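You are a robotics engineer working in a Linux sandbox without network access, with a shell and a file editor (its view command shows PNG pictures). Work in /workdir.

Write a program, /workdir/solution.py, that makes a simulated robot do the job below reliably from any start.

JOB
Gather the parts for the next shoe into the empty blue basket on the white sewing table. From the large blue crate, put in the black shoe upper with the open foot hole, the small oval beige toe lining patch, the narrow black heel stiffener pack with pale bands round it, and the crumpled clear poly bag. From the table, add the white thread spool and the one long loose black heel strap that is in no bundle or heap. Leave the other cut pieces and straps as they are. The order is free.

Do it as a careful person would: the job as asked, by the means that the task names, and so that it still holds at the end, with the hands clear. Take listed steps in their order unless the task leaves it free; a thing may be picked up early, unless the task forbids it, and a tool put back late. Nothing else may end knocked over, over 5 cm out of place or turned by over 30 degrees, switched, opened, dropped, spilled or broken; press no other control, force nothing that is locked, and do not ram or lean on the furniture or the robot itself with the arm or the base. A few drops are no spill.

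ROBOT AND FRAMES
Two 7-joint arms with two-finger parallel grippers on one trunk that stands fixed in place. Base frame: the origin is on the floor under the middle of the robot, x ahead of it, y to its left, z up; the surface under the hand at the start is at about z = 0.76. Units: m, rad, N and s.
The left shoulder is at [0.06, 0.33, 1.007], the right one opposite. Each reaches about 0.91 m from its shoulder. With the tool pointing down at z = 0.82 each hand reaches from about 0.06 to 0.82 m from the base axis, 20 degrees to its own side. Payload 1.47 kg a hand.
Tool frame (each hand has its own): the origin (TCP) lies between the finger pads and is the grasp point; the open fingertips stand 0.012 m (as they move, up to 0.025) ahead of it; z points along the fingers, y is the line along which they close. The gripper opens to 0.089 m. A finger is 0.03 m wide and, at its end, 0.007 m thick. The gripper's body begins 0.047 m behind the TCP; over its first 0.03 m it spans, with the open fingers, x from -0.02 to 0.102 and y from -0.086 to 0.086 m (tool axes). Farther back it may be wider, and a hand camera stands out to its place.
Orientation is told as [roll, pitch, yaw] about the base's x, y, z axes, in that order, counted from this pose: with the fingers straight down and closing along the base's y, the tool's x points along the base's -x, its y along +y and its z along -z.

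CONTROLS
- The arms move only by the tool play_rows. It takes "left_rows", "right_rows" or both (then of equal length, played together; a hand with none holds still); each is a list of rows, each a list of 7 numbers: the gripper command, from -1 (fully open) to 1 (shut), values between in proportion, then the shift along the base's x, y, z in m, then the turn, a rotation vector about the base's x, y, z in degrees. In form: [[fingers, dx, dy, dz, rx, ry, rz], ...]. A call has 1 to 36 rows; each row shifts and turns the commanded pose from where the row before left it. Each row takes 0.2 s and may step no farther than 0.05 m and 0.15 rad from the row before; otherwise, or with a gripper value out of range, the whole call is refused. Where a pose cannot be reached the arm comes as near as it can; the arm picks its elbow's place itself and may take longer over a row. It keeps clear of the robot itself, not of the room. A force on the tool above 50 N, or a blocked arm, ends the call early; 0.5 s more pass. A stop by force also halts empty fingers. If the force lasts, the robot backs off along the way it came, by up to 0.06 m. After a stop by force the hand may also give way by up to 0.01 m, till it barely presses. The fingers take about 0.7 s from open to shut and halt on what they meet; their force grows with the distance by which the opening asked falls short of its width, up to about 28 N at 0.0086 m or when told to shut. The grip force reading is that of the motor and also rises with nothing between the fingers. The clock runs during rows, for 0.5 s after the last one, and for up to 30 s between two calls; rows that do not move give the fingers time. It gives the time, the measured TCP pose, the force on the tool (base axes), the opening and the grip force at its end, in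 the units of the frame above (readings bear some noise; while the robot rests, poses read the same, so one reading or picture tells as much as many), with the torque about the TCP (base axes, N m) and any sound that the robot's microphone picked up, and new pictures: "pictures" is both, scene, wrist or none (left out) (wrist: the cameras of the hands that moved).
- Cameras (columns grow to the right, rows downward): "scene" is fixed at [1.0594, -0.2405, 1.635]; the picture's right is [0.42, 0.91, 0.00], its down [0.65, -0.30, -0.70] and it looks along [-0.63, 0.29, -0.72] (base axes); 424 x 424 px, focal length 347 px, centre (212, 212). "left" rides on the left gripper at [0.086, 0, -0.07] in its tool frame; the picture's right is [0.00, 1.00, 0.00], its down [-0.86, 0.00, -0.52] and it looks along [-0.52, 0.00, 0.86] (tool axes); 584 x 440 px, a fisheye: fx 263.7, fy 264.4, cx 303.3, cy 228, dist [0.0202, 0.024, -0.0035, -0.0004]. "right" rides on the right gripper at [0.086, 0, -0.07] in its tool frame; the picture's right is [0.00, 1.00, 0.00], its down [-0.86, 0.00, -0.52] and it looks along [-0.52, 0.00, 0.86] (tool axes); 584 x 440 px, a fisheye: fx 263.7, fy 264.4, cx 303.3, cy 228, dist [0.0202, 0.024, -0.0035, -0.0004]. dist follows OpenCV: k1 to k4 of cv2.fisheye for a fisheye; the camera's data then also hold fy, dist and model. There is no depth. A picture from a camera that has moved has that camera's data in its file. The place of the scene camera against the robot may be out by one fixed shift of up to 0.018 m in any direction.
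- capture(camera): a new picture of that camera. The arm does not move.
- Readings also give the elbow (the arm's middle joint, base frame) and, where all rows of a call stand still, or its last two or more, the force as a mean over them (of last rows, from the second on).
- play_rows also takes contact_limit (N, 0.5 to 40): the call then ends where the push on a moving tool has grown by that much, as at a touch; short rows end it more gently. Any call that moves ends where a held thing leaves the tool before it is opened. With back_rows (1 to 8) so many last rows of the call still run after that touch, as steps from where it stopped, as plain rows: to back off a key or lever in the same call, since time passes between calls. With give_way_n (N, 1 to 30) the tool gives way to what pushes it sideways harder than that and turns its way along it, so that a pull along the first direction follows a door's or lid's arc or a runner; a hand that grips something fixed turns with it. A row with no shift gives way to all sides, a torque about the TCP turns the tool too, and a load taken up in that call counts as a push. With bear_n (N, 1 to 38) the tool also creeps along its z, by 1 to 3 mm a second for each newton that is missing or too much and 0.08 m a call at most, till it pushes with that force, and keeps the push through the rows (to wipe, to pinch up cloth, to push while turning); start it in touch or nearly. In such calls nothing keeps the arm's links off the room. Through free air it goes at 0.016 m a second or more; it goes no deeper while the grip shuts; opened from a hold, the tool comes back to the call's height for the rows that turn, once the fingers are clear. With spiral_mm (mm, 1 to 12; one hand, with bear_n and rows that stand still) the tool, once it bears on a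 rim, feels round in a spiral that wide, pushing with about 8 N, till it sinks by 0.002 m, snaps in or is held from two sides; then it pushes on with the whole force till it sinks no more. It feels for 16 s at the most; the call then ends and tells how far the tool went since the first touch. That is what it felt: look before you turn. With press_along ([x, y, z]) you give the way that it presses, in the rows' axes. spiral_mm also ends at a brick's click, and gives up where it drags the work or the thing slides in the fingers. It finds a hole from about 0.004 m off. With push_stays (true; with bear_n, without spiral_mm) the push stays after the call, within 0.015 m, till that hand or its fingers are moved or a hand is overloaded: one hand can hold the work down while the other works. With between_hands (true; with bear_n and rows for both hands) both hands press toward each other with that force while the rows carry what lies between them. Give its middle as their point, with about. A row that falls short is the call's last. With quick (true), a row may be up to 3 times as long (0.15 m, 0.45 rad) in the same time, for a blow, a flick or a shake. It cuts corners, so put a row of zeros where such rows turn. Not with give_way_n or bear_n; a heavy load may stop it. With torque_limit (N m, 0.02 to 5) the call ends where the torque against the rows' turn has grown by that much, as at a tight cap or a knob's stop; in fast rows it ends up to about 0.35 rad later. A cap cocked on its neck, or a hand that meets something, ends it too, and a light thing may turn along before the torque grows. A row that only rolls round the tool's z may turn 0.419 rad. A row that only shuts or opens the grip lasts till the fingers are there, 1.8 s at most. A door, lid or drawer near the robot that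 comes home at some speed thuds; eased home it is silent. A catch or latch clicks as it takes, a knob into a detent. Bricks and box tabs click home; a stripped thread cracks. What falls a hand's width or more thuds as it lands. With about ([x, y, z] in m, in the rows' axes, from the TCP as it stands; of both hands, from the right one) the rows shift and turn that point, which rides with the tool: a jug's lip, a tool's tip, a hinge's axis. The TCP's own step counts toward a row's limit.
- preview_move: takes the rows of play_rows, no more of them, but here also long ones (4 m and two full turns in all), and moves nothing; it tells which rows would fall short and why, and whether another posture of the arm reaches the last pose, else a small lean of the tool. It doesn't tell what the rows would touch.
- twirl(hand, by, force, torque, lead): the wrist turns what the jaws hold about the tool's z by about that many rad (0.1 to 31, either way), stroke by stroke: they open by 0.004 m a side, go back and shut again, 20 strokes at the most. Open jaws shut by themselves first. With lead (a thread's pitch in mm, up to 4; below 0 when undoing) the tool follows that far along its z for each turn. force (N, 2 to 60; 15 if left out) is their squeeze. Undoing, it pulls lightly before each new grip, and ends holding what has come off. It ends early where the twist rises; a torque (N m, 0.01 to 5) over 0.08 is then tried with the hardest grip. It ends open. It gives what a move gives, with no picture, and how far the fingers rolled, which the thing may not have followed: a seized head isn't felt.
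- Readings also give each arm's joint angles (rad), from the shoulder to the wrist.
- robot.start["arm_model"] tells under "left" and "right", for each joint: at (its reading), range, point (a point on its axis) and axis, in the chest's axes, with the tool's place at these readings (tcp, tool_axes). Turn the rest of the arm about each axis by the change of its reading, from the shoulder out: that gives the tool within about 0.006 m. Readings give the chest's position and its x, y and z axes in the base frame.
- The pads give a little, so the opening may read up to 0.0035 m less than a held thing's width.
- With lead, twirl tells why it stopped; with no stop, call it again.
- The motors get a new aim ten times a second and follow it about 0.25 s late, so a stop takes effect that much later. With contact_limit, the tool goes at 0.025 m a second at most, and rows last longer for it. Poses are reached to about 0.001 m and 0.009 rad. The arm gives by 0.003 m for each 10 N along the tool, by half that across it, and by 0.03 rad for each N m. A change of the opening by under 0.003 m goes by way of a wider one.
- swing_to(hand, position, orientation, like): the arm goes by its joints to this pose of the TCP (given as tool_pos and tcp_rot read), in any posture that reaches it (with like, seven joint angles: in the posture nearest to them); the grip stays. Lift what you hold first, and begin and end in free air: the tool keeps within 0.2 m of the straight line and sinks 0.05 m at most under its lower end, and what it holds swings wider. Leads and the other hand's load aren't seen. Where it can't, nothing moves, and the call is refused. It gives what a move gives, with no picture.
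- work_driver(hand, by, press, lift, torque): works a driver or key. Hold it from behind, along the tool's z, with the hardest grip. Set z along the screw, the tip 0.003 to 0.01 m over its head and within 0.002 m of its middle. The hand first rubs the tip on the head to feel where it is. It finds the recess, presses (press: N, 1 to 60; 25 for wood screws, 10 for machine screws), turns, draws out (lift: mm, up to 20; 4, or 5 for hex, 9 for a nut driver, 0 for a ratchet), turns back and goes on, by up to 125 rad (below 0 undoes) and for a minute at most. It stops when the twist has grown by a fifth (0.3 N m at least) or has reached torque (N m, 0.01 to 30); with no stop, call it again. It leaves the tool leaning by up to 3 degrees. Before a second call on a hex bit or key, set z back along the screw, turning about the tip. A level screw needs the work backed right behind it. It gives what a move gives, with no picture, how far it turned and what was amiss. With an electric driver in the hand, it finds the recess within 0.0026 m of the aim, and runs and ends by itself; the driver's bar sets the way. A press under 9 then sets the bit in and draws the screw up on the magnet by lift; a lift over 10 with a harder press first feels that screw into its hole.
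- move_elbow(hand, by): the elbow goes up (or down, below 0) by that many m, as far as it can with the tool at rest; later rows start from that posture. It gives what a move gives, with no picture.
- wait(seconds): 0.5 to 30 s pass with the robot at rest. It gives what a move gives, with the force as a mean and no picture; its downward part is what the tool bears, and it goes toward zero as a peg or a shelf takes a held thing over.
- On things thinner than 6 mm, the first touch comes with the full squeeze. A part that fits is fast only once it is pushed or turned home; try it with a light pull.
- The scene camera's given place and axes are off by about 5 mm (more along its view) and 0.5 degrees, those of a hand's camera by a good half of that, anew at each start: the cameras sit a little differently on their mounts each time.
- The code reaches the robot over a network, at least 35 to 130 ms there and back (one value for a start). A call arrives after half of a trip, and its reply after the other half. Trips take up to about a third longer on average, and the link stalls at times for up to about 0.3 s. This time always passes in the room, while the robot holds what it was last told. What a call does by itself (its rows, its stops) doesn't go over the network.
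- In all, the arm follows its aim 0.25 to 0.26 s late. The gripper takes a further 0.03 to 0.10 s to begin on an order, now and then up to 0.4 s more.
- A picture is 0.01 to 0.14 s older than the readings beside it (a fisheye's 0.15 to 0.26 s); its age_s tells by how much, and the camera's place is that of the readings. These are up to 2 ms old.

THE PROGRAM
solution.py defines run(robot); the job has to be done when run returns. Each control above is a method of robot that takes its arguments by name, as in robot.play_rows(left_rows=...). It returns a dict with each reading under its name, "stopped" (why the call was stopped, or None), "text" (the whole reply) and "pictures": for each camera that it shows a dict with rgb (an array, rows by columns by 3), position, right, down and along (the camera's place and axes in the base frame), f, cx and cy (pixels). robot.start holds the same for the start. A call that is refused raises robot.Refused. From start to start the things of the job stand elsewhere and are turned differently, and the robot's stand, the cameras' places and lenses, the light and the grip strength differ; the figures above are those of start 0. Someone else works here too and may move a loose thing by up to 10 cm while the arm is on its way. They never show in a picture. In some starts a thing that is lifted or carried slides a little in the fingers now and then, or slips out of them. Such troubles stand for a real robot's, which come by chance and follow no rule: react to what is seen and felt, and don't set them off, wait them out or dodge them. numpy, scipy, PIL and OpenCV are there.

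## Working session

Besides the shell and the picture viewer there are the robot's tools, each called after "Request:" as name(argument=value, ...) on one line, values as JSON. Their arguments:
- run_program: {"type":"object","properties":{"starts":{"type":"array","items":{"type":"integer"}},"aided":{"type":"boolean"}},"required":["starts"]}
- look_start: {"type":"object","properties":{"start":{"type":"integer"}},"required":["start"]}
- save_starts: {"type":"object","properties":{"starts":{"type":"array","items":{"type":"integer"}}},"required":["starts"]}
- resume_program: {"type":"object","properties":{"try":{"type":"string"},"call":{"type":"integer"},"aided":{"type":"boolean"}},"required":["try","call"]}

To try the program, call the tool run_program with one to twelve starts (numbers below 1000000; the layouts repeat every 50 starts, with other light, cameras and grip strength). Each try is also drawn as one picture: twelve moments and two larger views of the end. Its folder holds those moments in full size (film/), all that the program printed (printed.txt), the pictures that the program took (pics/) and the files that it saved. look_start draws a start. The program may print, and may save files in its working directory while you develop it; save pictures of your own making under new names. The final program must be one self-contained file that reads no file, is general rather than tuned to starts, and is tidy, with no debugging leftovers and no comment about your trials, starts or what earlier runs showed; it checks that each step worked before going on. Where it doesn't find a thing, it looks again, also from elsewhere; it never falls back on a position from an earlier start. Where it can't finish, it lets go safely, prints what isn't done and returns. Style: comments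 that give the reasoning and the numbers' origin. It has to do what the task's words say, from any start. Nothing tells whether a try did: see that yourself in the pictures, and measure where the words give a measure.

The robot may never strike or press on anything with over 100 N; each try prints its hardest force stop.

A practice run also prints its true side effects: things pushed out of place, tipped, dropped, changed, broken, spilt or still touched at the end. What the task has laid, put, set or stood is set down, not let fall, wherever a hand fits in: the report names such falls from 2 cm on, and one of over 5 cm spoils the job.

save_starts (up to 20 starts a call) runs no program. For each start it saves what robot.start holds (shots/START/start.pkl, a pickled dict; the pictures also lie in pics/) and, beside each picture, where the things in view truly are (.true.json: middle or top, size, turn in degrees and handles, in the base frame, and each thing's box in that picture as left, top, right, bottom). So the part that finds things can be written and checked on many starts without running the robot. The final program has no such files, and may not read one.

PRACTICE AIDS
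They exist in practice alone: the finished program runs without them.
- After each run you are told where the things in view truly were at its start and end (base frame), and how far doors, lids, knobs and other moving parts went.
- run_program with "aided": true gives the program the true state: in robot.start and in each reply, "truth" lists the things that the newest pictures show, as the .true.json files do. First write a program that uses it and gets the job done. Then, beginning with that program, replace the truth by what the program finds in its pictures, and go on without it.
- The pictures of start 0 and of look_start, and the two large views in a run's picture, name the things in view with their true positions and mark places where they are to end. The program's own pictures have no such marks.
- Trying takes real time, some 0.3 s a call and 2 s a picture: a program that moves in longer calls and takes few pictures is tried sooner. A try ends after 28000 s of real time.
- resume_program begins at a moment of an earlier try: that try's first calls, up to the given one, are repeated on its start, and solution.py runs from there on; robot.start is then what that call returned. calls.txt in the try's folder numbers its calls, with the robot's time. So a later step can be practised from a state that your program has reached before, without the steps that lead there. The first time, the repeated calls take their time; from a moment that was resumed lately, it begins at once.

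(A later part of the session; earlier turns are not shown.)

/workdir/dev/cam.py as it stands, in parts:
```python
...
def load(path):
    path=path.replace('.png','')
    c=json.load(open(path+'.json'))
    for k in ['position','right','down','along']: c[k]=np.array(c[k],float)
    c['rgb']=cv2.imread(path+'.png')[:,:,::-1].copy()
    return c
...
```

```bash
cd /workdir; cat src/e_parts.py src/f_plan.py
```

```text
# --------------------------------------------------------------------------------- the parts

@dataclass
class Pinch:
    """One way to grip a part."""
    gap: float  # opening of the fingers on the way down
    along: float = 0.0  # place on the part, from its middle
    across: float = 0.0
    turn: float = None  # of the hand from closing across the part; None if any will do
    lean: float = 0.0  # how far the hand may lean
    cost: float = 0.0
    step: float = 0.0  # how much lower the finger nearer to the part's end has to stand
    hover: float = 0.0  # how high the fingertips stay over what a soft part lies on


@dataclass
class Part:
    name: str
    find: callable
    in_crate: bool  # where the job says that it lies
    tone: str
    area: float  # m² of that tone that it adds to the basket, at the least: a third of its own
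    pinches: list
    tip: float  # how far the part may be tipped when it is set down
    depth: float  # of the TCP below a solid part's top; 0 for a soft part, pinched on its bed
    press: float  # N with which the fingertips bear on that bed while they shut, if they do
    spot: tuple  # place in the basket: toward the spool's end, toward the pack's side
    bed: float = 0.0  # how high over the floor it is let go; 0 to feel for the floor


# The basket's floor is 0.275 x 0.195. The pack (0.19 x 0.066) and the spool share one long
# side and the upper (0.21 x 0.095) takes the other, with the flat parts under it and the bag
# on it, so that nothing reaches the rim. The spool may stand on the strap and the patch lies
# on the pack, which gives the order.
SPOOL = Part("white thread spool", find_spool, False, "pale", 0.0005,
             [Pinch(0.075, lean=32 * DEG)], 2 * DEG, 0.02, 0, (0.106, 0.042))
# Fingers that shut along the strap raise a loop that lies deep between the pads. Shutting
# across it they hold only its edges, but need less room beside the basket.
STRAP = Part("long loose heel strap", find_strap, False, "black", 0.0005,
             [Pinch(0.06, u, turn=90 * DEG) for u in steps(0.04, 0.01)]
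             + [Pinch(0.035, u, turn=0, lean=16 * DEG, cost=6) for u in steps(0.06, 0.01)],
             24 * DEG, 0, 4, (-0.01, -0.04))
# The patch (0.116 long) is as wide as the pack under it, so only its ends offer an edge. One
# fingertip stands 0.007 beyond an end and pushes it; the other pins the patch, which buckles.
PATCH = Part("toe lining patch", find_patch, True, "beige", 0.002,
             [Pinch(0.07, s * 0.03, turn=90 * DEG, step=0.0015) for s in (-1, 1)]
             + [Pinch(0.085, turn=0, lean=16 * DEG, cost=6)],
             30 * DEG, 0, 7, (0.0, -0.04))
# One finger goes into the foot hole; the wall beside it runs 14 degrees off the upper's axis.
# That wall is as tall as the pads: pinched from the floor, its edge can lodge above them.
UPPER = Part("shoe upper", find_upper, True, "black", 0.005,
             [Pinch(0.055, -0.018, s * 0.035, s * 14 * DEG, 16 * DEG, hover=0.012) for s in (-1, 1)],
             24 * DEG, 0, 0, (-0.005, -0.048))
PACK = Part("black heel stiffener pack", find_pack, True, "black", 0.005,
            [Pinch(OPEN, u, turn=0, lean=32 * DEG, cost=100 * abs(u)) for u in steps(0.05, 0.025)],
            10 * DEG, 0.01, 0, (-0.035, 0.042))
# The bag (0.03 thick where it sags) rests on the upper (0.03) while the fingers are still above
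# it. Deeper down they would open into it and could hook it.
BAG = Part("empty poly bag", find_bag, True, "pale", 0.002,
           [Pinch(0.07, u, v, lean=32 * DEG) for u in steps(0.045, 0.015) for v in steps(0.03, 0.015)],
           30 * DEG, 0, 2, (-0.04, -0.04), 0.05)
PARTS = (SPOOL, STRAP, PATCH, UPPER, PACK, BAG)


# ---------------------------------------------------------------------------------- planning

MARGIN = 0.006  # a plan keeps the hand this far from the walls: their places are known to 0.004


@dataclass
class Pose:
    p: np.ndarray
    axes: np.ndarray
    gap: float
    cost: float = 0.0


def crowding(clearance, margin=MARGIN):
    """Cost of passing this near to a wall."""
    return np.where(clearance <= margin, np.inf, 4 * (1 - np.minimum(clearance, 0.026) / 0.026) ** 2)


def grips(arm, part, pinch, seen, room):
    """The poses in which this arm can take the part with this pinch."""
    yaws = np.arange(0, 360, 20) * DEG if pinch.turn is None else seen.angle + pinch.turn + np.array([0, np.pi])
    yaw, pitch = (grid.ravel() for grid in np.meshgrid(yaws, steps(pinch.lean, 8 * DEG).round(6)))
    xy = seen.to_base((pinch.along, pinch.across))
    axes = tool_axes(yaw, pitch)
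    roll = np.sign(axes[:, :2, 1] @ (xy - seen.centre)) * pinch.step / pinch.gap
    axes = axes @ rotation(np.multiply.outer(roll, [1.0, 0.0, 0.0]))
    # A soft part is met by the fingertips; when they lean, by their lower corners.
    contact = np.stack([-0.015 * np.sign(pitch), 0 * pitch, 0 * pitch + fingertip(pinch.gap)], -1)
    if part.depth:
        p = np.tile(with_z(xy, seen.top - part.depth), (len(axes), 1))
    else:
        p = with_z(xy, seen.base + pinch.hover) - np.einsum("nij,nj->ni", axes, contact)
    good = arm.can_stretch(p + 0.02 * UP, axes) & arm.can_twist(p, axes)
    footing = xy + np.multiply.outer([-1, 1], axes[:, :2, 1]) * (pinch.gap / 2 + 0.01)  # of the two fingertips
    if seen.bed:
        good &= seen.bed.beyond(footing).max(0) == 0
    if not good.any():
        return []
    p, axes, pitch, footing = p[good], axes[good], pitch[good], footing[:, good]
    cost = pinch.cost + (pitch / (16 * DEG)) ** 2 + (np.hypot(pinch.along, pinch.across) / 0.04) ** 2
    cost += 0.1 * np.abs(arm.twist(p, axes) - np.pi)
    if part is BAG:  # a fingertip beside it could rake in one of the cut pieces
        cost += (seen.beyond(footing).max(0) / 0.004) ** 2
    # The pack may stand so near a wall that the fingers have to draw it off first.
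    cost += crowding(room.hand_clearance(arm, p + (0.02 * UP if part is PACK else 0), axes, pinch.gap))
    return [Pose(p[i], axes[i], pinch.gap, cost[i]) for i in np.flatnonzero(np.isfinite(cost))]


def release_gap(part, seen, grip):
    """Opening that frees the part and still fits between the basket's walls."""
    return min(seen.width + 0.014 if part.depth else 0.06, grip.gap)


def set_down(arm, part, seen, grip, room, spot, angle, margin):
    """The pose in which the part, held like this, lies near this spot, or None."""
    long_part = part in (STRAP, UPPER, PACK)  # these lie along that angle; the others fit any way round
    turns = angle - seen.angle + np.array([0, np.pi]) if long_part else np.arange(0, 360, 20) * DEG
    options = np.array([(du, dv, turn) for du in steps(0.012, 0.012) for dv in steps(0.016, 0.008) for turn in turns])
    turn = about_z(options[:, 2])
    p = spot + with_z(placed(options[:, :2], 0, angle), 0.0) + turn @ (grip.p - with_z(seen.centre, seen.base))
    axes, lean = arm.leaned(p + 0.02 * UP, turn @ grip.axes)
    cost = (lean / max(part.tip, 10 * DEG)) ** 2 + (np.hypot(*options[:, :2].T) / 0.012) ** 2
    cost += 0.1 * np.abs(arm.twist(p, axes) - arm.twist(grip.p, grip.axes))
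    if part is BAG:  # keep its film from being pinched between a fingertip and the hard pack
        tips = room.basket.to_own((p + fingertip(0) * axes[..., 2])[:, :2]) * room.basket.layout
        cost += 4 * (tips[:, 1] > -0.025)
    gap = release_gap(part, seen, grip)
    cost += crowding(room.hand_clearance(arm, p, axes, gap), margin)
    cost[(lean > part.tip + 1e-6) | ~arm.can_twist(p, axes)] = np.inf
    best = np.argmin(cost)
    return Pose(p[best], axes[best], gap, cost[best]) if np.isfinite(cost[best]) else None


def best_place(arm, part, seen, grip, room, margin=MARGIN):
    """The pose in which the part goes to its spot in the basket, or None.

    Only the left arm reaches into the crate. If the basket stands too far off for that arm, the
    part goes onto the table between the two, where the next search finds it for the right arm.
    """
    basket, crate = room.basket, room.crate
    spot = with_z(basket.to_base(np.multiply(part.spot, basket.layout)), BASKET_FLOOR_Z + part.bed)
    place = set_down(arm, part, seen, grip, room, spot, basket.angle, margin)
    between = -crate.to_own(basket.centre)[1] - 0.22  # the basket's corners are 0.22 from its middle
    if place is None and crate.inside(seen.centre) > 0 and between > 0.22:  # room for a part and a hand
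        spot = with_z(crate.to_base((-0.03, -between / 2)), TABLE_Z)
        place = set_down(arm, part, seen, grip, room, spot, crate.angle, margin)
        if place:
            place.cost += 20  # more than any direct way costs
    return place


def best_grip(arms, part, seen, room):
    """(arm, grip) that serves best for both taking and placing. The first arm is preferred."""
    best, least = None, np.inf
    for extra, arm in enumerate(arms):
        options = [grip for pinch in part.pinches for grip in grips(arm, part, pinch, seen, room)]
        for grip in options:
            grip.cost += 0 if arm.is_over(grip) else 2  # no change of mind for a small gain
        for grip in sorted(options, key=lambda grip: grip.cost)[:60]:
            if extra + grip.cost >= least:
                break
            place = best_place(arm, part, seen, grip, room)
            if place and extra + grip.cost + place.cost < least:
                best, least = (arm, grip), extra + grip.cost + place.cost
    if best is None:
        raise Setback("no arm can take it from there to the basket")
    return best


def way_out(seen, room):
    """The shortest level shift that draws the part from under the rim of either basket."""
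    for distance in np.arange(0, 0.13, 0.01):
        shifts = distance * heading(np.arange(0, 360, 15) * DEG)
        clear = room.from_rims(seen.outline() + shifts[:, None]).min(-1)
        if clear.max() > 0.006:
            return with_z(shifts[np.argmax(clear)], 0.0)
    return np.zeros(3)
```

```bash
cd /workdir; cat src/g_job.py; cat runs/045_start41/printed.txt
```

```text
# ----------------------------------------------------------------------------------- the job

def viewpoint(camera, target):
    """Tool pose that puts the hand's camera at this place with the target in clear view."""
    sight = np.subtract(target, camera)
    # The camera looks 31 degrees off the fingers' way; aiming 8 degrees short of that puts
    # the target above the part of the picture that the fingers hide.
    axes = tool_axes(np.arctan2(sight[1], sight[0]), 23 * DEG - np.arctan2(np.hypot(*sight[:2]), -sight[2]))
    return camera - axes @ (0.086, 0, -0.07), axes


class Job:
    # Places of the camera and of what it looks at, in the crate's axes; the first sees the most.
    OVER_CRATE = [((0.31, 0.19), (0.23, 0.19)), ((0.2, 0.0), (0.31, 0.14)), ((0.2, 0.42), (0.25, 0.28))]
    OVER_TABLE = [((0.29, -0.15), (0.21, -0.15)), ((0.08, 0.0), (0.02, -0.14)), ((0.13, -0.36), (0.09, -0.31))]
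    # Joint angles with the elbow behind the shoulder, where the other arm's wrist never comes.
    TUCKED = (-0.3, -0.35, -0.4, 1.65, 0.3, 2.0, 1.2)

    def __init__(self, robot):
        self.robot = robot
        link = Link(robot)
        self.left = Arm(link, "left")
        self.worker, self.watcher = self.left, Arm(link, "right")
        self.basket = self.crate = self.red = self.contents = None
        self.taken_at = None  # the pose in which the part now in the hand was gripped
        self.done, self.stuck = {}, set()

    def room(self):
        return Room(self.basket, self.crate, self.red)

    def stand_aside(self, arm):
        """Out of the other arm's way, with the whole basket in view."""
        out = np.clip(arm.side * self.basket.centre[1] + 0.42, 0.45, 0.72)
        ahead = np.interp(out, (0.6, 0.72), (0.3, 0.2))  # stretched farther, the elbow would come forward
        camera = np.array([ahead, arm.side * out, 1.25])
        arm.swing(*viewpoint(camera, with_z(self.basket.centre, BASKET_RIM_Z)), self.TUCKED)

    def employ(self, arm):
        if arm is not self.worker:
            self.stand_aside(self.worker)
            self.worker, self.watcher = self.watcher, self.worker

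    def look(self, camera, target, height=1.08):
        self.worker.set_gap(OPEN)
        self.worker.reach(*viewpoint(with_z(camera, height), with_z(target, CRATE_RIM_Z)))
        return self.worker.look()

    def survey(self):
        """Find the basket on the right and the crate on the left."""
        pictures = [arm.camera.picture(self.robot.start["pictures"][arm.name]) for arm in (self.worker, self.watcher)]
        self.basket = max((find_basket(picture, *RIGHT_SIDE) for picture in pictures), key=lambda fit: fit[1])[0]
        self.stand_aside(self.watcher)
        self.take_stock()
        self.employ(self.left)
        for y in (0.38, 0.25, 0.5):
            picture = self.look((0.72, y), (0.64, y))
            self.crate, score = find_crate(picture, np.array([0.8, y + 0.07]))
            if score > 0.2:  # a good fit gives 0.33: its far half is out of view
                self.red = find_red(picture, self.crate)
                return
        raise Setback("the crate was not found")

    def look_in_basket(self):
        """Take the basket's place from straight above it; gives that picture."""
        for _ in range(3):
            over = self.basket.centre
            if np.linalg.norm(over - self.worker.shoulder[:2]) > 0.85:  # too far to look down into it
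                self.employ(self.watcher)
            picture = self.look(over + 0.01 * heading(self.worker.bearing(over)), over, 1.13)
            fit, score = find_basket(picture, over, 0.13)
            self.basket.follow(fit if score > 0.35 else find_basket(self.watcher.look(), *RIGHT_SIDE)[0])
            if score > 0.35 and np.linalg.norm(fit.centre - over) < 0.035:
                return picture
        raise Setback("the basket was not found")

    def take_stock(self):
        """Note what lies in the basket. A soft part that has caught on a finger would seem to
        lie there too, but it also hides the rim, which passes behind the fingers."""
        picture = self.look_in_basket()
        for _ in range(2):
            if rim_is_covered(picture, self.basket):
                self.shake_off()
                picture = self.look_in_basket()
        self.contents = basket_contents(picture, self.basket)

    def shake_off(self):
        """Over the basket's middle: let what lies there lever it off the fingers, then shake them."""
        arm, over = self.worker, self.basket.centre
        arm.set_gap(0.02)
        mouth = with_z(over, BASKET_RIM_Z + 0.01), tool_axes(arm.bearing(over) + np.pi)
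        arm.carry(*mouth)
        arm.lower(BASKET_FLOOR_Z + 0.05, 3)
        arm.grip(0.08, rows=5)
        arm.grip(0.04, rows=3)
        arm.move(mouth, step=0.015)
        arm.play([[arm.fingers, 0, 0, dz, 0, 0, 0] for dz in (0.06, 0, -0.06, 0) * 3], quick=True)

    def basket_from_aside(self):
        return find_basket(self.watcher.look(), self.basket.centre, 0.13)

    def basket_has_moved(self):
        """If so, its new place is noted. From aside the fit is good to 0.012."""
        basket, score = self.basket_from_aside()
        moved = score > 0.4 and (np.linalg.norm(basket.centre - self.basket.centre) > 0.02
                                 or abs(np.sin(basket.angle - self.basket.angle)) > 0.15)
        if moved:
            self.basket.follow(basket)
        return moved

    def outlook(self, place):
        """A picture from one of the listed places, and the place and reach of what it shows."""
        if place in self.OVER_CRATE:
            self.employ(self.left)
        camera, target = self.crate.to_base(place)
        return self.look(camera, target), self.room(), target, 0.42

    def search(self, part):
        """Where the part lies. One from the crate may also have slipped onto the table."""
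        both = [place for pair in zip(self.OVER_CRATE, self.OVER_TABLE) for place in pair]
        for place in both if part.in_crate else self.OVER_TABLE:
            seen = part.find(*self.outlook(place))
            if seen:
                return seen
        raise DeadEnd("it was not found")

    def plan(self, part, seen):
        return best_grip((self.worker, self.watcher), part, seen, self.room())

    def approach(self, part):
        """Bring a hand over the part. It may have been moved meanwhile, so look from there."""
        seen, still = self.search(part), False
        arm, grip = self.plan(part, seen)
        for _ in range(4):
            self.employ(arm)
            arm.set_gap(OPEN)
            arm.reach(with_z(grip.p[:2], seen.top + 0.11), grip.axes)
            close = part.find(arm.look(), self.room(), seen.centre, 0.24)
            if not close and still and not self.done.get(part.name):
                return seen, grip  # seen twice in the same place, and only hidden from here
            earlier, seen = seen, close or self.search(part)
            still = np.linalg.norm(seen.centre - earlier.centre) < 0.02
            arm, grip = self.plan(part, seen)
            if close and arm is self.worker and arm.is_over(grip):
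                return seen, grip
        raise Setback("it was not where it had been seen")

    def take(self, part, seen, grip):
        arm = self.worker
        arm.set_gap(grip.gap)
        # Fast to 0.015 over the part's top, then by feel.
        ready = with_z(grip.p[:2], max(seen.top + fingertip(grip.gap), grip.p[2]) + 0.015)
        arm.move((with_z(grip.p[:2], arm.p[2]), grip.axes), (ready, grip.axes), step=0.025)
        if part is PACK:
            self.draw_off_wall(seen)
        if part.press:
            arm.lower(grip.p[2] - 0.015, 3)
            for _ in range(3):  # a fold that slides out between the pads ends the call early
                if not arm.grip(0, rows=6, bear_n=part.press):
                    break
        else:
            # Less than 0.01 of the pads on the part is too little to carry it by.
            if arm.lower(grip.p[2], 4) and arm.p[2] - fingertip(min(seen.width, grip.gap)) > seen.top - 0.01:
                raise Setback("a finger met something on the way down")
            arm.grip(0)
        if part.depth:
            across = arm.axes[:2, 1]
            seen.centre = seen.centre + across * ((arm.p[:2] - seen.centre) @ across)  # the pads centre it
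        self.check_hold(part)
        self.taken_at = Pose(arm.p, arm.axes, grip.gap)
        lifted = arm.p + 0.02 * UP
        out = lifted + way_out(seen, self.room())
        if part is STRAP and self.basket.outside(seen.outline(), BASKET_FLOOR).min() < 0:
            self.trial_pull(out)
        arm.move((lifted, arm.axes), (out, arm.axes), (out + 0.04 * UP, arm.axes), step=0.015)
        self.check_hold(part)

    def trial_pull(self, toward):
        """A strap that runs in under the basket may be caught in it; then the basket comes along."""
        arm = self.worker
        before = self.basket_from_aside()[0]
        arm.play(arm.rows_through([(toward, arm.axes)], 0.005)[:6])
        if np.linalg.norm(self.basket_from_aside()[0].centre - before.centre) > 0.008:
            self.stuck.add(STRAP.name)
            raise DeadEnd("it is caught in the basket")

    def draw_off_wall(self, seen):
        """The gap between pack and crate takes a fingertip (0.007) but no whole finger (0.014)."""
        arm = self.worker
        across = heading(seen.angle + np.pi / 2)
        space = [self.crate.inside(seen.centre + s * across * seen.width / 2) - CRATE_WALL for s in (-1, 1)]
        if seen.top > CRATE_RIM_Z + 0.01 or min(space) > 0.025:
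            return
        away = with_z(across if space[0] < space[1] else -across, 0.0)
        # The fingertip starts 0.006 off the pack, where a miss puts it on the crate's rounded rim
        # and not on the pack. Tilted toward the wall and bearing down, it hooks the pack's edge.
        upright, tilted = arm.axes, rotation(np.cross(UP, away) * 20 * DEG) @ arm.axes
        tip = np.array([0, -np.sign(away @ upright[:, 1]) * OPEN / 2, fingertip(OPEN)])  # in tool axes
        edge = arm.p + upright @ (0, 0, fingertip(OPEN)) - away * (seen.width / 2 + 0.006)
        arm.move((edge - tilted @ tip, tilted))
        arm.lower(arm.p[2] - 0.03, 3)
        arm.play([[arm.fingers, *(away * 0.0006), 0, 0, 0]] * 32, bear_n=5)
        edge = arm.p + arm.axes @ tip
        arm.move((with_z(edge[:2], max(edge[2], seen.top - 0.015)) - upright @ tip, upright))

    def holds(self, part):
        # Empty fingers shut to 0.0003. The thinnest soft hold, the upper's wall, reads 0.0013,
        # and the thinnest solid one, the spool's core, 0.017.
        return self.worker.reading("finger_gap") > (0.01 if part.depth else 0.0007)

    def check_hold(self, part):
        if not self.holds(part):
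            raise Setback("the fingers are empty")

    def put(self, part, seen):
        arm, grip = self.worker, self.taken_at
        # A soft part may hang straight down from the pinch, and even a strap can shove the basket.
        hang = grip.p[2] - seen.base
        if not part.depth:
            hang += np.linalg.norm(seen.outline() - grip.p[:2], axis=-1).max()
        height = BASKET_RIM_Z + hang + 0.025
        for _ in range(4):
            place = best_place(arm, part, seen, grip, self.room(), 0.0)
            if place is None:
                raise Setback("its place in the basket is out of reach")
            # Coming down from over the part's middle lays a hanging end out behind the hand.
            middle = place.axes @ grip.axes.T @ with_z(seen.centre - grip.p[:2], 0.0)
            entry = place.p[:2] + (middle[:2] if part in (STRAP, BAG) else 0)
            arm.carry(with_z(entry, height), place.axes)
            self.check_hold(part)
            if self.basket_has_moved():
                continue
            # All by feel: the part may have slid in the fingers, or the basket from under it.
            way = with_z(entry, place.p[2] + max(hang - 0.045, 0.06)), place.p + 0.025 * UP
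            if not arm.feel(*((p, arm.leaned(p, place.axes)[0]) for p in way), limit=4):
                # A soft part's hanging ends push back a little, and the pack weighs 3.7 N.
                arm.lower(place.p[2] if part.bed else BASKET_FLOOR_Z, 2 if part is SPOOL else 4)
            self.check_hold(part)
            if self.basket_has_moved():
                continue
            if arm.p[2] > place.p[2] - part.bed + 0.07:  # nothing in the basket is that high
                raise Setback("it met the basket's rim")
            return self.let_go(part, place.gap)
        raise Setback("the basket does not stay in its place")

    def let_go(self, part, gap):
        arm = self.worker
        if not part.depth:
            arm.move((arm.p + 0.003 * UP, arm.axes))  # so that the opening fingers drag nothing
        arm.grip(gap, rows=4)
        self.taken_at = None
        arm.move((arm.p + 0.04 * UP, arm.axes), (arm.p + 0.075 * UP, arm.axes), step=0.015)

    def recover(self, part):
        """End with an empty hand in free air. A part still held goes back where it lay, or
        failing that onto whatever is under it."""
        arm, grip = self.worker, self.taken_at
        if grip and self.holds(part):
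            if not arm.is_over(grip):
                tried(part.name, arm.carry, with_z(grip.p[:2], SAFE_Z + 0.05), grip.axes)
            tried(part.name, arm.lower, CRATE_FLOOR_Z, 4)
        self.taken_at = None
        arm.grip(part.pinches[0].gap, rows=4)
        arm.move((with_z(arm.p[:2], max(arm.p[2], SAFE_Z)), arm.axes), step=0.025)

    def fetch(self, part):
        seen, grip = self.approach(part)
        self.take(part, seen, grip)
        self.put(part, seen)

    def gather(self, part):
        """True once the basket shows the part. One that slips may fall into it, so look after every try."""
        before = self.contents
        for _ in range(5):
            setback = tried(part.name, self.fetch, part)
            if setback:
                tried(part.name, self.recover, part)
            if not tried(part.name, self.take_stock) and self.contents[part.tone] - before[part.tone] > part.area:
                return True
            if isinstance(setback, DeadEnd):
                break
        return False

    def left_outside(self):
        """The parts that a last look finds in the crate or on the table."""
        looks = [self.outlook(places[0]) for places in (self.OVER_TABLE, self.OVER_CRATE)]
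        return [part for part in PARTS if part.name not in self.stuck and any(part.find(*look) for look in looks)]

    def do(self):
        self.survey()
        for part in PARTS:
            self.done[part.name] = self.gather(part)
        for part in self.left_outside():
            self.done[part.name] = self.gather(part)


def tried(what, step, *arguments):
    """Run the step; gives its setback, if it had one."""
    try:
        step(*arguments)
    except Setback as setback:
        print(f"{what}: {setback}")
        return setback
    return None


def run(robot):
    job = Job(robot)
    tried("the job", job.do)
    missing = [part.name for part in PARTS if not job.done.get(part.name)]
    print("Not seen in the basket: " + ", ".join(missing) if missing else "All six parts are in the basket.")
white thread spool: it was not found
Not seen in the basket: white thread spool
```

```bash
cd /workdir; ls runs/045_start45 runs/045_start45/pics | head -80; cat runs/045_start45/printed.txt; sed -n 1,75p runs/045_start45/calls.txt | cut -c1-200; ls dev; cat mk.sh final.sh
```

```text
runs/045_start45:
calls.txt
film
film.png
pics
printed.txt
solution.py

runs/045_start45/pics:
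000_left.json
000_left.png
000_right.json
000_right.png
000_scene.json
000_scene.png
006_left.json
006_left.png
011_left.json
011_left.png
016_left.json
016_left.png
019_left.json
019_left.png
028_right.json
028_right.png
032_right.json
032_right.png
038_left.json
038_left.png
042_left.json
042_left.png
045_left.json
045_left.png
051_right.json
051_right.png
057_left.json
057_left.png
061_left.json
061_left.png
064_left.json
064_left.png
074_left.json
074_left.png
078_left.json
078_left.png
081_left.json
081_left.png
086_left.json
086_left.png
091_right.json
091_right.png
094_right.json
094_right.png
100_left.json
100_left.png
105_left.json
105_left.png
108_left.json
108_left.png
116_right.json
116_right.png
121_right.json
121_right.png
128_left.json
128_left.png
133_left.json
133_left.png
136_left.json
136_left.png
145_right.json
145_right.png
150_right.json
150_right.png
157_left.json
157_left.png
161_left.json
161_left.png
165_left.json
165_left.png
176_right.json
long loose heel strap: a pose was out of reach
long loose heel strap: the fingers are empty
long loose heel strap: it is caught in the basket
Not seen in the basket: long loose heel strap
1 5.7 s swing_to
2 9.4 s swing_to
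3 11.0 s swing_to
4 11.9 s play_rows
5 13.9 s swing_to
6 15.5 s swing_to
7 16.3 s play_rows
8 17.1 s play_rows
9 18.9 s swing_to
10 21.8 s swing_to
11 23.3 s play_rows
12 24.2 s play_rows
13 25.6 s swing_to
14 26.6 s play_rows
15 27.5 s play_rows
16 30.1 s play_rows
17 32.9 s play_rows
18 34.6 s play_rows
19 36.3 s play_rows
20 39.2 s play_rows
21 40.0 s play_rows
22 45.0 s play_rows
23 47.1 s play_rows
24 47.9 s play_rows
25 49.6 s play_rows
26 51.5 s play_rows
27 52.9 s play_rows
28 55.1 s swing_to
29 55.9 s play_rows
30 58.3 s swing_to
31 59.1 s play_rows
32 59.9 s play_rows
33 61.3 s swing_to
34 62.9 s play_rows
35 63.7 s play_rows
36 65.5 s play_rows
37 67.2 s play_rows
38 69.8 s play_rows
39 70.7 s play_rows
40 72.6 s play_rows
41 74.5 s play_rows
42 76.9 s play_rows
43 79.3 s swing_to
44 80.7 s play_rows
45 83.1 s swing_to
46 83.9 s play_rows
47 84.7 s play_rows
48 85.9 s swing_to
49 87.3 s play_rows
50 88.2 s play_rows
51 89.8 s play_rows
52 91.3 s play_rows
53 93.6 s play_rows
54 96.0 s play_rows
55 98.6 s play_rows
56 101.0 s swing_to
57 102.0 s play_rows
58 104.3 s swing_to
59 105.1 s play_rows
60 106.0 s play_rows
61 107.4 s swing_to
62 109.0 s play_rows
63 109.8 s play_rows
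64 111.5 s play_rows
65 112.7 s swing_to
66 114.2 s play_rows
67 115.1 s play_rows
68 116.8 s play_rows
69 118.4 s play_rows
70 120.9 s play_rows
71 121.7 s play_rows
72 123.7 s play_rows
73 124.5 s play_rows
74 125.9 s play_rows
75 128.1 s play_rows
after.py
aid0.py
bag_test.py
base.py
blk.py
cam.py
checks.py
cover.py
data.py
drop.py
ds.py
env.py
exp1.py
exp2.py
exp3.py
far.py
fp.py
hook.py
inject.py
jumps.py
kin.py
lay.py
lg.sh
ls.py
ls2.py
margins.py
mont.py
plan_test.py
resume.py
room_test.py
side_test.py
slides.py
smoke.py
solution_045.py.txt
sp.py
sp2.py
sp3.py
sp4.py
spy.py
st.py
t1.py
t10.py
t11.py
t2.py
t3.py
t4.py
t5.py
t6.py
t7.py
t8.py
t9.py
tb.py
tb2.py
tc.py
tf.py
truth.py
ts.py
cat src/a_head.py src/b_arm.py src/c_room.py src/d*.py src/e_parts.py src/f_plan.py src/g_job.py dev/spy.py $1 > solution.py
cat src/a_head.py src/b_arm.py src/c_room.py src/d*.py src/e_parts.py src/f_plan.py src/g_job.py > solution.py
```

```bash
cd /workdir; cat dev/mont.py dev/resume.py dev/spy.py dev/env.py; cat dev/exp3.py | head -80; ls shots | tr '\n' ' '; python3 dev/mont.py /tmp/m.png 3 1.0 0.8 runs/045_start45/pics/0{32_right,38_left,42_left,45_left,51_right,57_left}.png
```

```text
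import sys,cv2,numpy as np,glob
# usage: mont.py out cols scale gamma files...
out,cols,sc,gm=sys.argv[1],int(sys.argv[2]),float(sys.argv[3]),float(sys.argv[4])
ims=[]
for f in sys.argv[5:]:
    im=cv2.imread(f); im=(255*(im/255.)**gm).astype(np.uint8)
    im=cv2.resize(im,None,fx=sc,fy=sc,interpolation=cv2.INTER_CUBIC if sc>1 else cv2.INTER_AREA)
    cv2.putText(im,'/'.join(f.split('/')[-3:]).replace('/pics','').replace('.png',''),(3,14),0,0.5,(0,255,255),1); ims.append(im)
H=max(i.shape[0] for i in ims);W=max(i.shape[1] for i in ims)
ims=[np.pad(i,((0,H-i.shape[0]),(0,W-i.shape[1]),(0,0))) for i in ims]
while len(ims)%cols: ims.append(np.zeros_like(ims[0]))
cv2.imwrite(out,np.vstack([np.hstack(ims[r:r+cols]) for r in range(0,len(ims),cols)]))


# ======== temporary: begins in the middle of an earlier try
ONLY=['pack']
def do(self):
    self.survey()
    for part in PARTS:
        if any(k in part.name for k in ONLY): self.done[part.name]=self.gather(part)
Job.do=do
run__=run
def run(robot):
    st=robot.start
    st.setdefault('arm_model',{'left':{'point':[[0.06,0.33,0]]},'right':{'point':[[0.06,-0.33,0]]}})
    st['pictures']={h:robot.capture(camera=h)['pictures'][h] for h in('left','right')}
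    run__(robot)


# ======== temporary logging (truth, when given, is only written to the log)
import json,time
np.set_printoptions(precision=4,suppress=True,linewidth=200)
LOG=open('log.txt','w');TR=open('truth.jsonl','w');TRUTH={};LABEL=['start'];DEBUG={}
def log(*a): print(*a,file=LOG,flush=True)
class Spy:
    def __init__(s,r): s.r=r;s.start=r.start;s.Refused=r.Refused;s.n=0;s.note(r.start)
    def note(s,o):
        for t in o.get('truth',[]): TRUTH[t['name']]=t
        for k,p in (o.get('pictures') or {}).items():
            print(json.dumps(dict(cam=k,label=LABEL[0],position=list(map(float,p['position'])),truth=o.get('truth'))),file=TR,flush=True)
    def __getattr__(s,n):
        def f(**k):
            s.n+=1
            try: o=getattr(s.r,n)(**k)
            except s.Refused as e: log('REFUSED',n,e);raise
            s.note(o)
            h='left' if 'left_rows' in k or k.get('hand')=='left' else 'right'
            if 'time' in o:
                log(s.n,'%.1f'%o['time'],n[:4],h[0],len(k.get(h+'_rows',[])),{a:b for a,b in k.items() if a in('contact_limit','bear_n','pictures')} or '',np.array(o[h+'_tool_pos']),np.degrees(o[h+'_tcp_rot']).round(),'F',o[h+'_force'],'gap',o[h+'_finger_gap'],o[h+'_grip_force'],'q',np.round(o[h+'_joint angles'],1),(o['stopped'] or '')[:90])
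            if 'out of reach' in o['text']: log('   SHORT',[l for l in o['text'].split('\n') if 'out of reach' in l][0][:200])
            return o
        return f
def short(t): return t and {k:v for k,v in t.items() if k in('centre','yaw','tilt','top_z')}
def spy_part(part):
    f=part.find
    def g(*a):
        DEBUG.clear();r=f(*a);log('   FIND',part.name,r and (r.centre,round(r.angle/DEG),round(r.length,3),round(r.width,3),r.base,bool(r.bed)),{k:np.round(v,3).tolist() for k,v in DEBUG.items()},'true',short(TRUTH.get(part.name)));return r
    part.find=g
for p_ in PARTS: spy_part(p_)
def spy(name,label,after=None):
    f=getattr(Job,name)
    def g(self,*a):
        old=LABEL[0];LABEL[0]=label(*a);log('==',name,LABEL[0])
        try: return f(self,*a)
        finally:
            LABEL[0]=old
            if after: after(self)
    setattr(Job,name,g)
def lb(self): log('   BASKET',self.basket.centre,round(self.basket.angle/DEG,1),{k:round(float(DEBUG[k]),2) for k in('basket','watch') if k in DEBUG},'true',short(TRUTH.get('blue basket')),self.contents and {k:round(float(v),4) for k,v in self.contents.items()});DEBUG.clear()
spy('search',lambda p:'search '+p.name);spy('approach',lambda p:'close '+p.name);spy('take_stock',lambda:'check',lb);spy('shake_off',lambda:'shake');spy('basket_has_moved',lambda:'watch',lb)
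spy('survey',lambda:'survey',lambda self:self.crate and log('   CRATE',self.crate.corner,self.crate.angle/DEG,DEBUG,short(TRUTH.get(PACK.name))));spy('left_outside',lambda:'sweep');spy('recover',lambda p:'recover '+p.name)
run_=run
def run(robot):
    t=time.time();run_(Spy(robot));print('wall %.0f'%(time.time()-t))
import sys,glob,time,json,pickle
sys.path.insert(0,'dev')
from data import *
import cam
for f in ['a_head','b_arm','c_room']+sorted(x[4:-3] for x in glob.glob('src/d*.py'))+['e_parts','f_plan','g_job']:
    exec(compile(open(f'src/{f}.py').read(),f,'exec'))
CAMS={}
def pic(p,calib=True):
    key=(p.split('/pics')[0],p.split('_')[-1]);d=cam.load(p)
    if key not in CAMS:
        CAMS[key]=c=Camera()
        for q in sorted(glob.glob(key[0]+'/pics/*'+key[1]))[:3]: c.picture(cam.load(q))
    P=CAMS[key].picture(d)
    if not calib: P.position=d['position']
    return P
def wrap(a,per=180): return (a+per/2)%per-per/2
def show(v,g=0.8): return cam.gam(np.nan_to_num(np.stack([v.r,v.g,v.b],-1)).clip(0,255),g)
DEBUG={}
def true_seen(part,TRUTH):
    t=TRUTH[part.name];c=np.array(t['centre'])
    if 'corners' in t:
        P=np.array(t['corners']);(cx,cy),(a,b),ang=cv2.minAreaRect((P[:,:2]*1000).astype(np.float32))
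        if a<b: a,b,ang=b,a,ang+90
        base=min((CRATE_FLOOR_Z,0.719,TABLE_Z),key=lambda z:abs(z-P[:,2].min()))
        if part is PATCH: a,b=113,67
        if part is UPPER:
            m=[(P[0]+P[1])/2,(P[2]+P[3])/2,(P[1]+P[2])/2,(P[0]+P[3])/2]
            d=max((m[0]-m[1],m[2]-m[3]),key=np.linalg.norm)[:2];mid=P.mean(0)[:2]
            if d@(mid-c[:2])<0:d=-d
            return Seen(mid,np.arctan2(d[1],d[0]),0.21,0.095,base,t['top_z'])
        return Seen(c[:2] if part in(UPPER,STRAP) else np.array([cx,cy])/1000,ang*DEG,a/1000,b/1000,base,t['top_z'])
    s=t['size'];return Seen(c[:2],(t['yaw']+90)*DEG,s[1],s[0],*t['foot_top_z'])
class Rm:
    def __init__(s,b,c): s.basket,s.crate=b,c
def with_state(A):
    "adds accumulated truth and room"
    out=[];run=None
    for p,l,t in A:
        r=p.split('/pics')[0]
        if r!=run:
            run=r;T={}
            for q,_,u in A:
                if q.startswith(r+'/'):
                    for k,v in u.items(): T.setdefault(k,v)
            off=np.array(T[PACK.name]['centre'][:2])-[0.679,0.247]
        T={**T,**t};b=T['blue basket']
        out.append((p,l,T,Rm(Basket(b['centre'][:2],b['yaw']*DEG),Crate(off+(0.41,0.168),0.)),set(t)))
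    return out
FIND={SPOOL.name:find_spool,STRAP.name:find_strap,PATCH.name:find_patch,UPPER.name:find_upper,PACK.name:find_pack,BAG.name:find_bag}


def run(robot):
    robot=Spy(robot);st=robot.start
    st.setdefault('arm_model',{'left':{'point':[[0.06,0.33,0]]},'right':{'point':[[0.06,-0.33,0]]}})
    arm=Arm(robot,'left')
    def where():
        arm.set_gap(OPEN);arm.move((with_z(arm.p[:2],0.8),arm.axes),(np.array([0.64,0.36,0.83]),tool_axes(np.pi)));arm.look();t=TRUTH[PACK.name];return np.array(t['centre'][:2]),t['yaw'],t['tilt']
    def to_wall():
        c=where()[0];arm.set_gap(0);ax=tool_axes(np.pi)
        arm.move((with_z(c+(0,0.07),0.8),ax),(with_z(c+(0,0.06),0.705),ax))
        arm.play(arm.rows_through([(with_z((c[0],0.36),0.705),ax)],0.004),contact_limit=20)
        arm.move((arm.p+(0,0.01,0),ax));c=where();print('at wall',c);return c[0]
    def top(force,gap,yaw,v,step=0.003):
        c=to_wall();ax=tool_axes(yaw);arm.set_gap(gap)
        arm.move((with_z(c+(0,v),0.8),ax),(with_z(c+(0,v),0.755),ax));arm.lower(0.73,3)
        arm.grip(gap,rows=4,bear_n=force)
        arm.play(arm.rows_through([(arm.p+(0,0.03,0),ax)],step),bear_n=force);print('  ',arm.p,arm.reading('force'),arm.reply['stopped'])
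        print('TOP',force,gap,v,where())
    def wedge(force,roll=0,pitch=0,off=0.006):
        c=to_wall();ax=rotation([roll*DEG,0,0])@tool_axes(np.pi,pitch*DEG);arm.set_gap(OPEN)
        tip=with_z(c+(0,-0.033-off),0.735);p=tip-ax@(0,OPEN/2*np.sign(-ax[1,1]),fingertip(OPEN))
        arm.move((p+0.04*UP,ax),(p,ax));arm.lower(p[2]-0.02,3);z=arm.p[2]
        arm.play([[arm.fingers,0,0.0006,0,0,0,0]]*32,bear_n=force,press_along=[0,0,-1]);print('  ',z-p[2]+0.735,arm.p-p+tip,arm.reading('force'),arm.reply['stopped'])
        print('WEDGE',force,roll,pitch,where())
    for f,a in [(wedge,(9,)),(wedge,(3,)),(wedge,(9,-12)),(wedge,(9,0,15)),(wedge,(15,)),(wedge,(9,12)),(wedge,(9,0,0,0.003))]:
        tried('x',f,*a)
0 1 10 11 12 13 14 15 16 17 18 19 2 20 21 22 23 24 25 26 27 28 29 3 30 31 32 33 34 4 5 6 7 8 9 
```

View /tmp/m.png

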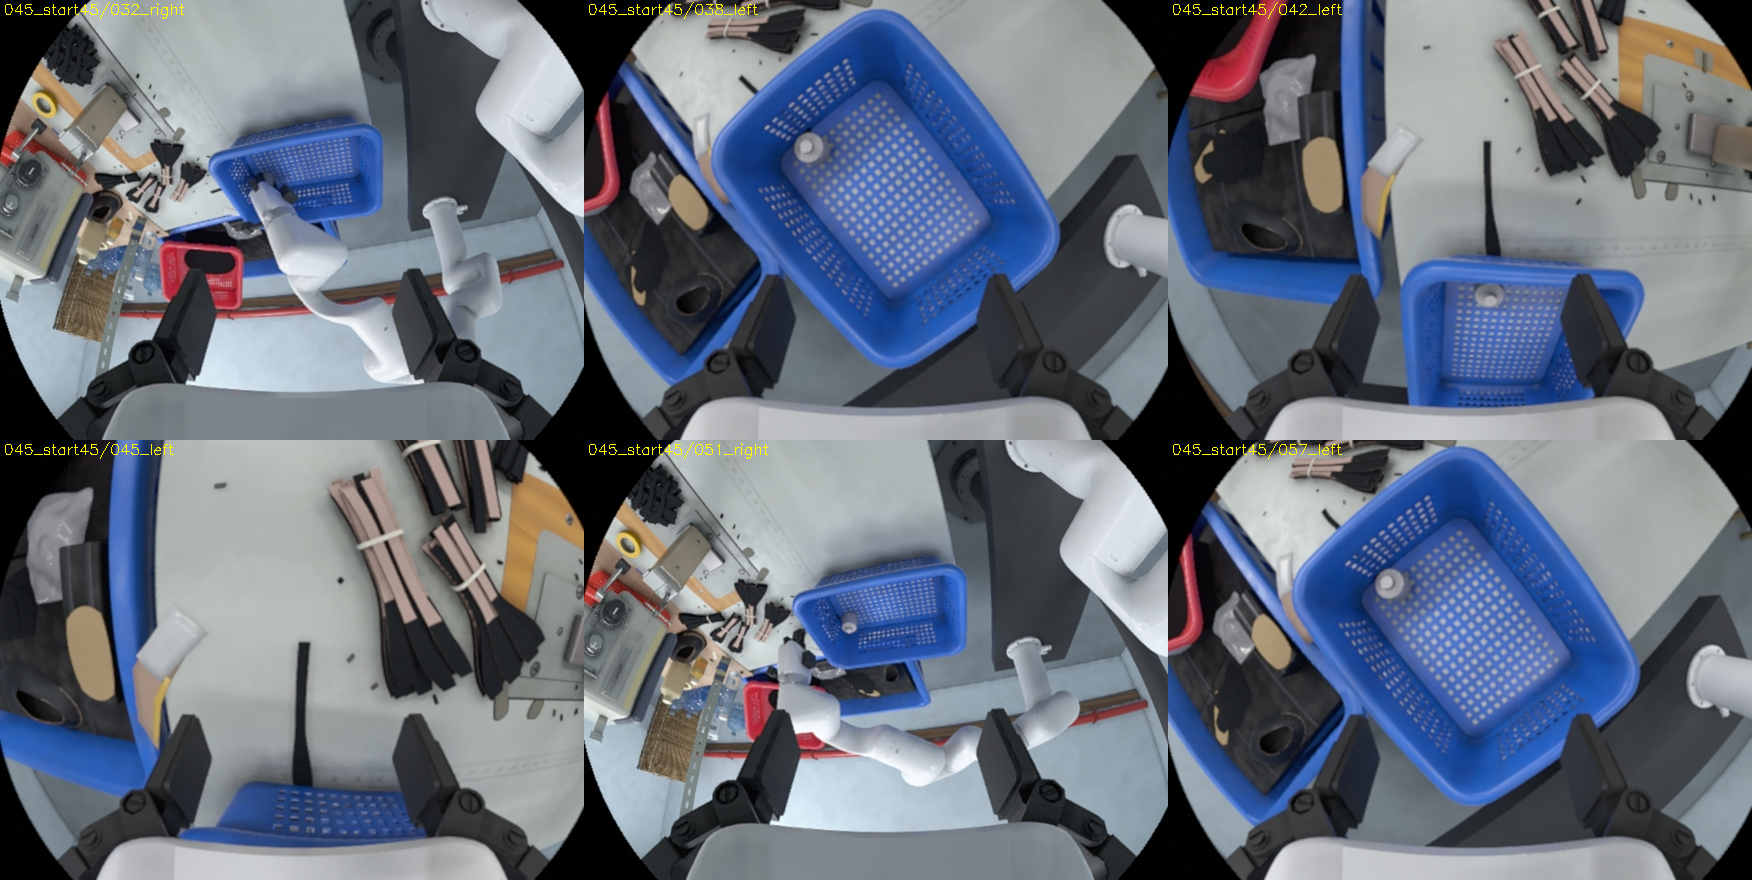

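```bash
cd /workdir; python3 - <<'E'
import cv2,numpy as np
def crop(f,x,y,r=45):
    im=cv2.imread('runs/045_start45/pics/'+f+'.png')[y-r:y+r,x-r:x+r]
    im=cv2.resize(im,(540,540),interpolation=cv2.INTER_CUBIC);cv2.putText(im,f,(3,14),0,.5,(0,255,255));return im
cv2.imwrite('/tmp/m.png',np.hstack([crop('045_left',303,335),crop('038_left',255,115),crop('042_left',325,280)]))
E
python3 dev/mont.py /tmp/m2.png 3 1.0 0.8 runs/045_start45/pics/0{06,64,74,78,81,86}_left.png; cat dev/exp2.py | head -70; grep -l . runs/*start3/printed.txt | xargs tail -n 12 | cut -c1-220 | tail -70
```

```text
def run(robot):
    if 'arm_model' not in robot.start:
        robot.start['arm_model']={'left':{'point':[[0.06,0.33,0]]},'right':{'point':[[0.06,-0.33,0]]}}
    j=Job(Spy(robot));L,R=j.worker,j.watcher;R.fingers=1.0;R.settled=True
    L.set_gap(0.03)
    yaw=np.pi*0.95
    L.swing_once(np.array([0.37,0.12,1.0]),tool_axes(yaw))
    L.travel(np.array([0.385,-0.005,0.83]),tool_axes(yaw),0.96)
    L.lower(0.77,3)
    L.grip(0.03,rows=8,bear_n=35,push_stays=True);print('left',L.p,L.reading('force'))
    for i in range(11):
        try: R.move((R.p+(0.006,0,0.001 if i<3 else 0),R.axes),step=0.003)
        except Setback as e: print(e);break
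        print(R.reading('tool_pos'),R.reading('force'),R.reading('finger_gap'),'L',R.reply['left_force'])
    R.look();L.r=None
    print(TRUTH[STRAP.name]['corners'],TRUTH[STRAP.name]['top_z'],TRUTH['blue basket']['centre'])
    L.move((L.p+0.15*UP,L.axes),step=0.02)
    R.move((R.p+(0.02,0,0.02),R.axes),step=0.01);R.look();L.look()
    print(TRUTH[STRAP.name]['corners'],TRUTH[STRAP.name]['top_z'],TRUTH['blue basket']['centre'],R.reading('finger_gap'))
==> runs/008_start3/printed.txt <==
    ~~~~~~~~^^^^^^^^^^^^^^^^^^^^^^^^^^^^^^^^^^^^^^^^^^^^^^^^^^^^^^^^^^^^^^^^^^^^^^^^^^^^^^^^^^^^^^^^^^^^^^^^^^^^^^^^^^^
  File "solution.py", line 193, in travel
    self.move((with_z(self.p[:2], max(self.p[2], height)), self.axes),
    ~~~~~~~~~^^^^^^^^^^^^^^^^^^^^^^^^^^^^^^^^^^^^^^^^^^^^^^^^^^^^^^^^^
              (with_z(p[:2], max(p[2], height)), axes), (p, axes))
              ^^^^^^^^^^^^^^^^^^^^^^^^^^^^^^^^^^^^^^^^^^^^^^^^^^^^
  File "solution.py", line 186, in move
    self.play(self.rows_through([(p, self.leaned(p, axes)[0]) for p, axes in poses], step))
    ~~~~~~~~~^^^^^^^^^^^^^^^^^^^^^^^^^^^^^^^^^^^^^^^^^^^^^^^^^^^^^^^^^^^^^^^^^^^^^^^^^^^^^^
  File "solution.py", line 161, in play
    raise Setback(stopped or "a pose was out of reach")
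<run_path>.Setback: stopped in row 4 (left hand): the force on the tool passed its limit at 63 N (the readings are from after the stop); the commanded pose is now the measured one

==> runs/011_start3/printed.txt <==
long loose heel strap: stopped in row 15 (right hand): the held thing left the tool; the commanded pose is now the measured one
long loose heel strap: stopped in row 7 (right hand): the force on the tool passed its limit at 69 N (the readings are from after the stop); the commanded pose is now the measured one
long loose heel strap: stopped in row 3 (right hand): the force on the tool passed its limit at 74 N (the readings are from after the stop); the commanded pose is now the measured one
long loose heel strap: stopped in row 6 (right hand): the held thing left the tool; the commanded pose is now the measured one
toe lining patch: no arm can take it from there to the basket
toe lining patch: no arm can take it from there to the basket
toe lining patch: no arm can take it from there to the basket
toe lining patch: no arm can take it from there to the basket
Not in the basket: long loose heel strap, toe lining patch
wall 878
```

View /tmp/m.png

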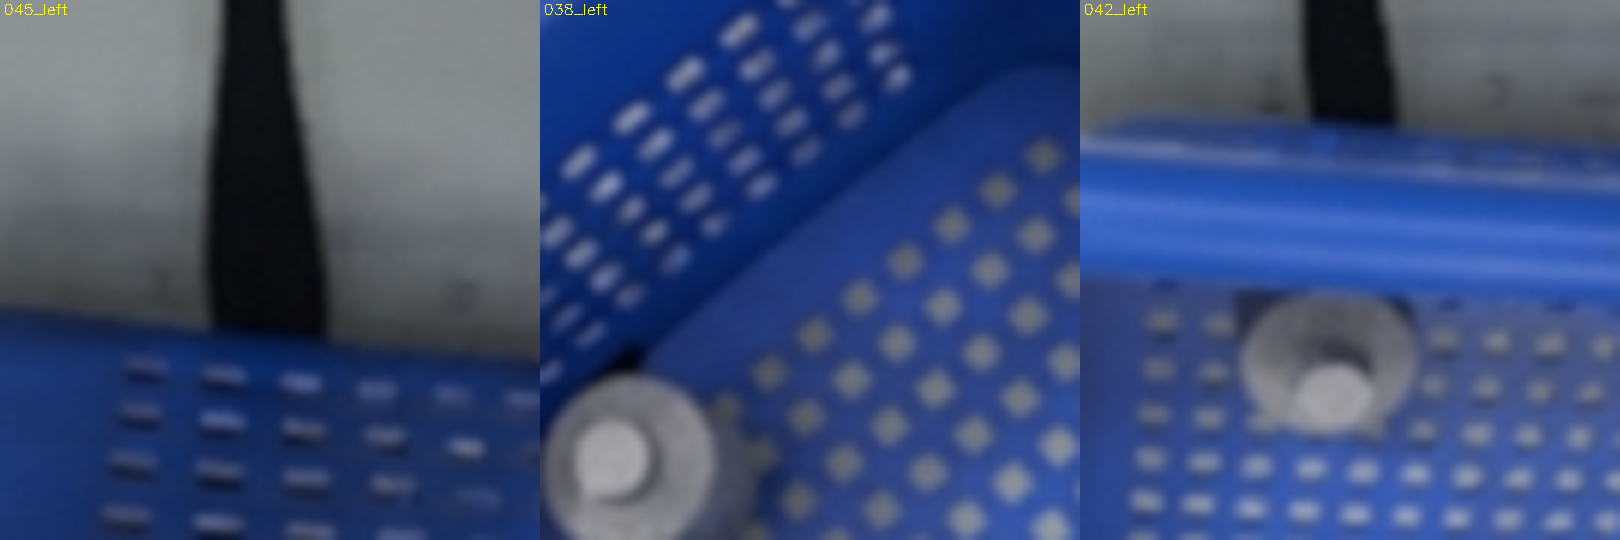

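```bash
cd /workdir; md5sum solution.py; python3 - <<'E'
import json,glob
for f in sorted(glob.glob('shots/3/pics/*true.json'))[:1]:
    for t in json.load(open(f)):
        if 'strap' in t['name'] and 'loose' in t['name'] or t['name']=='blue basket': print(t)
E
ls shots/3 shots/3/pics
```

```text
ee2ac7d83a482b99962e55fe9c421eac  solution.py
shots/3:
pics
start.pkl

shots/3/pics:
000_left.json
000_left.png
000_left.true.json
000_right.json
000_right.png
000_right.true.json
000_scene.json
000_scene.png
000_scene.true.jsonTraceback (most recent call last):
  File "<stdin>", line 4, in <module>
TypeError: string indices must be integers, not 'str'
```

Request:
save_starts(starts=[45])

```text
shots/45: start.pkl, pics/000_scene.true.json, pics/000_right.true.json, pics/000_left.true.json
```

```bash
cd /workdir; python3 - <<'E'
import json,glob
for s in (3,45):
  for f in sorted(glob.glob(f'shots/{s}/pics/*scene.true.json'))[:1]:
    d=json.load(open(f)); print(d.keys())
    for k,v in d.items():
        if isinstance(v,list):
            for t in v:
                if isinstance(t,dict) and ('loose' in t['name'] or t['name']=='blue basket' or 'spool' in t['name']): print(s,t)
E
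```

```text
dict_keys(['time_s', 'things'])
3 {'name': 'blue basket', 'centre': [0.464, -0.059, 0.813], 'size': [0.36, 0.28, 0.107], 'yaw': -3.0, 'tilt': 0, 'foot_top_z': [0.76, 0.867], 'box': [144, 140, 297, 229]}
3 {'name': 'white thread spool', 'centre': [0.766, -0.023, 0.786], 'size': [0.041, 0.041, 0.052], 'yaw': -13.0, 'tilt': 0, 'foot_top_z': [0.76, 0.812], 'box': [98, 211, 116, 233]}
3 {'name': 'long loose heel strap', 'centre': [0.666, -0.054, 0.762], 'corners': [[0.746, -0.051, 0.761], [0.745, -0.042, 0.761], [0.586, -0.056, 0.767], [0.588, -0.073, 0.767]], 'top_z': 0.767, 'box': [115, 209, 165, 223]}
dict_keys(['time_s', 'things'])
45 {'name': 'blue basket', 'centre': [0.442, -0.036, 0.813], 'size': [0.36, 0.28, 0.107], 'yaw': -5.0, 'tilt': 0, 'foot_top_z': [0.76, 0.867], 'box': [156, 121, 303, 221]}
45 {'name': 'white thread spool', 'centre': [0.774, 0.026, 0.786], 'size': [0.041, 0.041, 0.052], 'yaw': 66.0, 'tilt': 0, 'foot_top_z': [0.76, 0.812], 'box': [106, 217, 124, 237]}
45 {'name': 'long loose heel strap', 'centre': [0.66, -0.006, 0.762], 'corners': [[0.74, -0.006, 0.761], [0.739, 0.004, 0.761], [0.58, -0.006, 0.765], [0.581, -0.023, 0.765]], 'top_z': 0.765, 'box': [127, 200, 183, 222]}
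```

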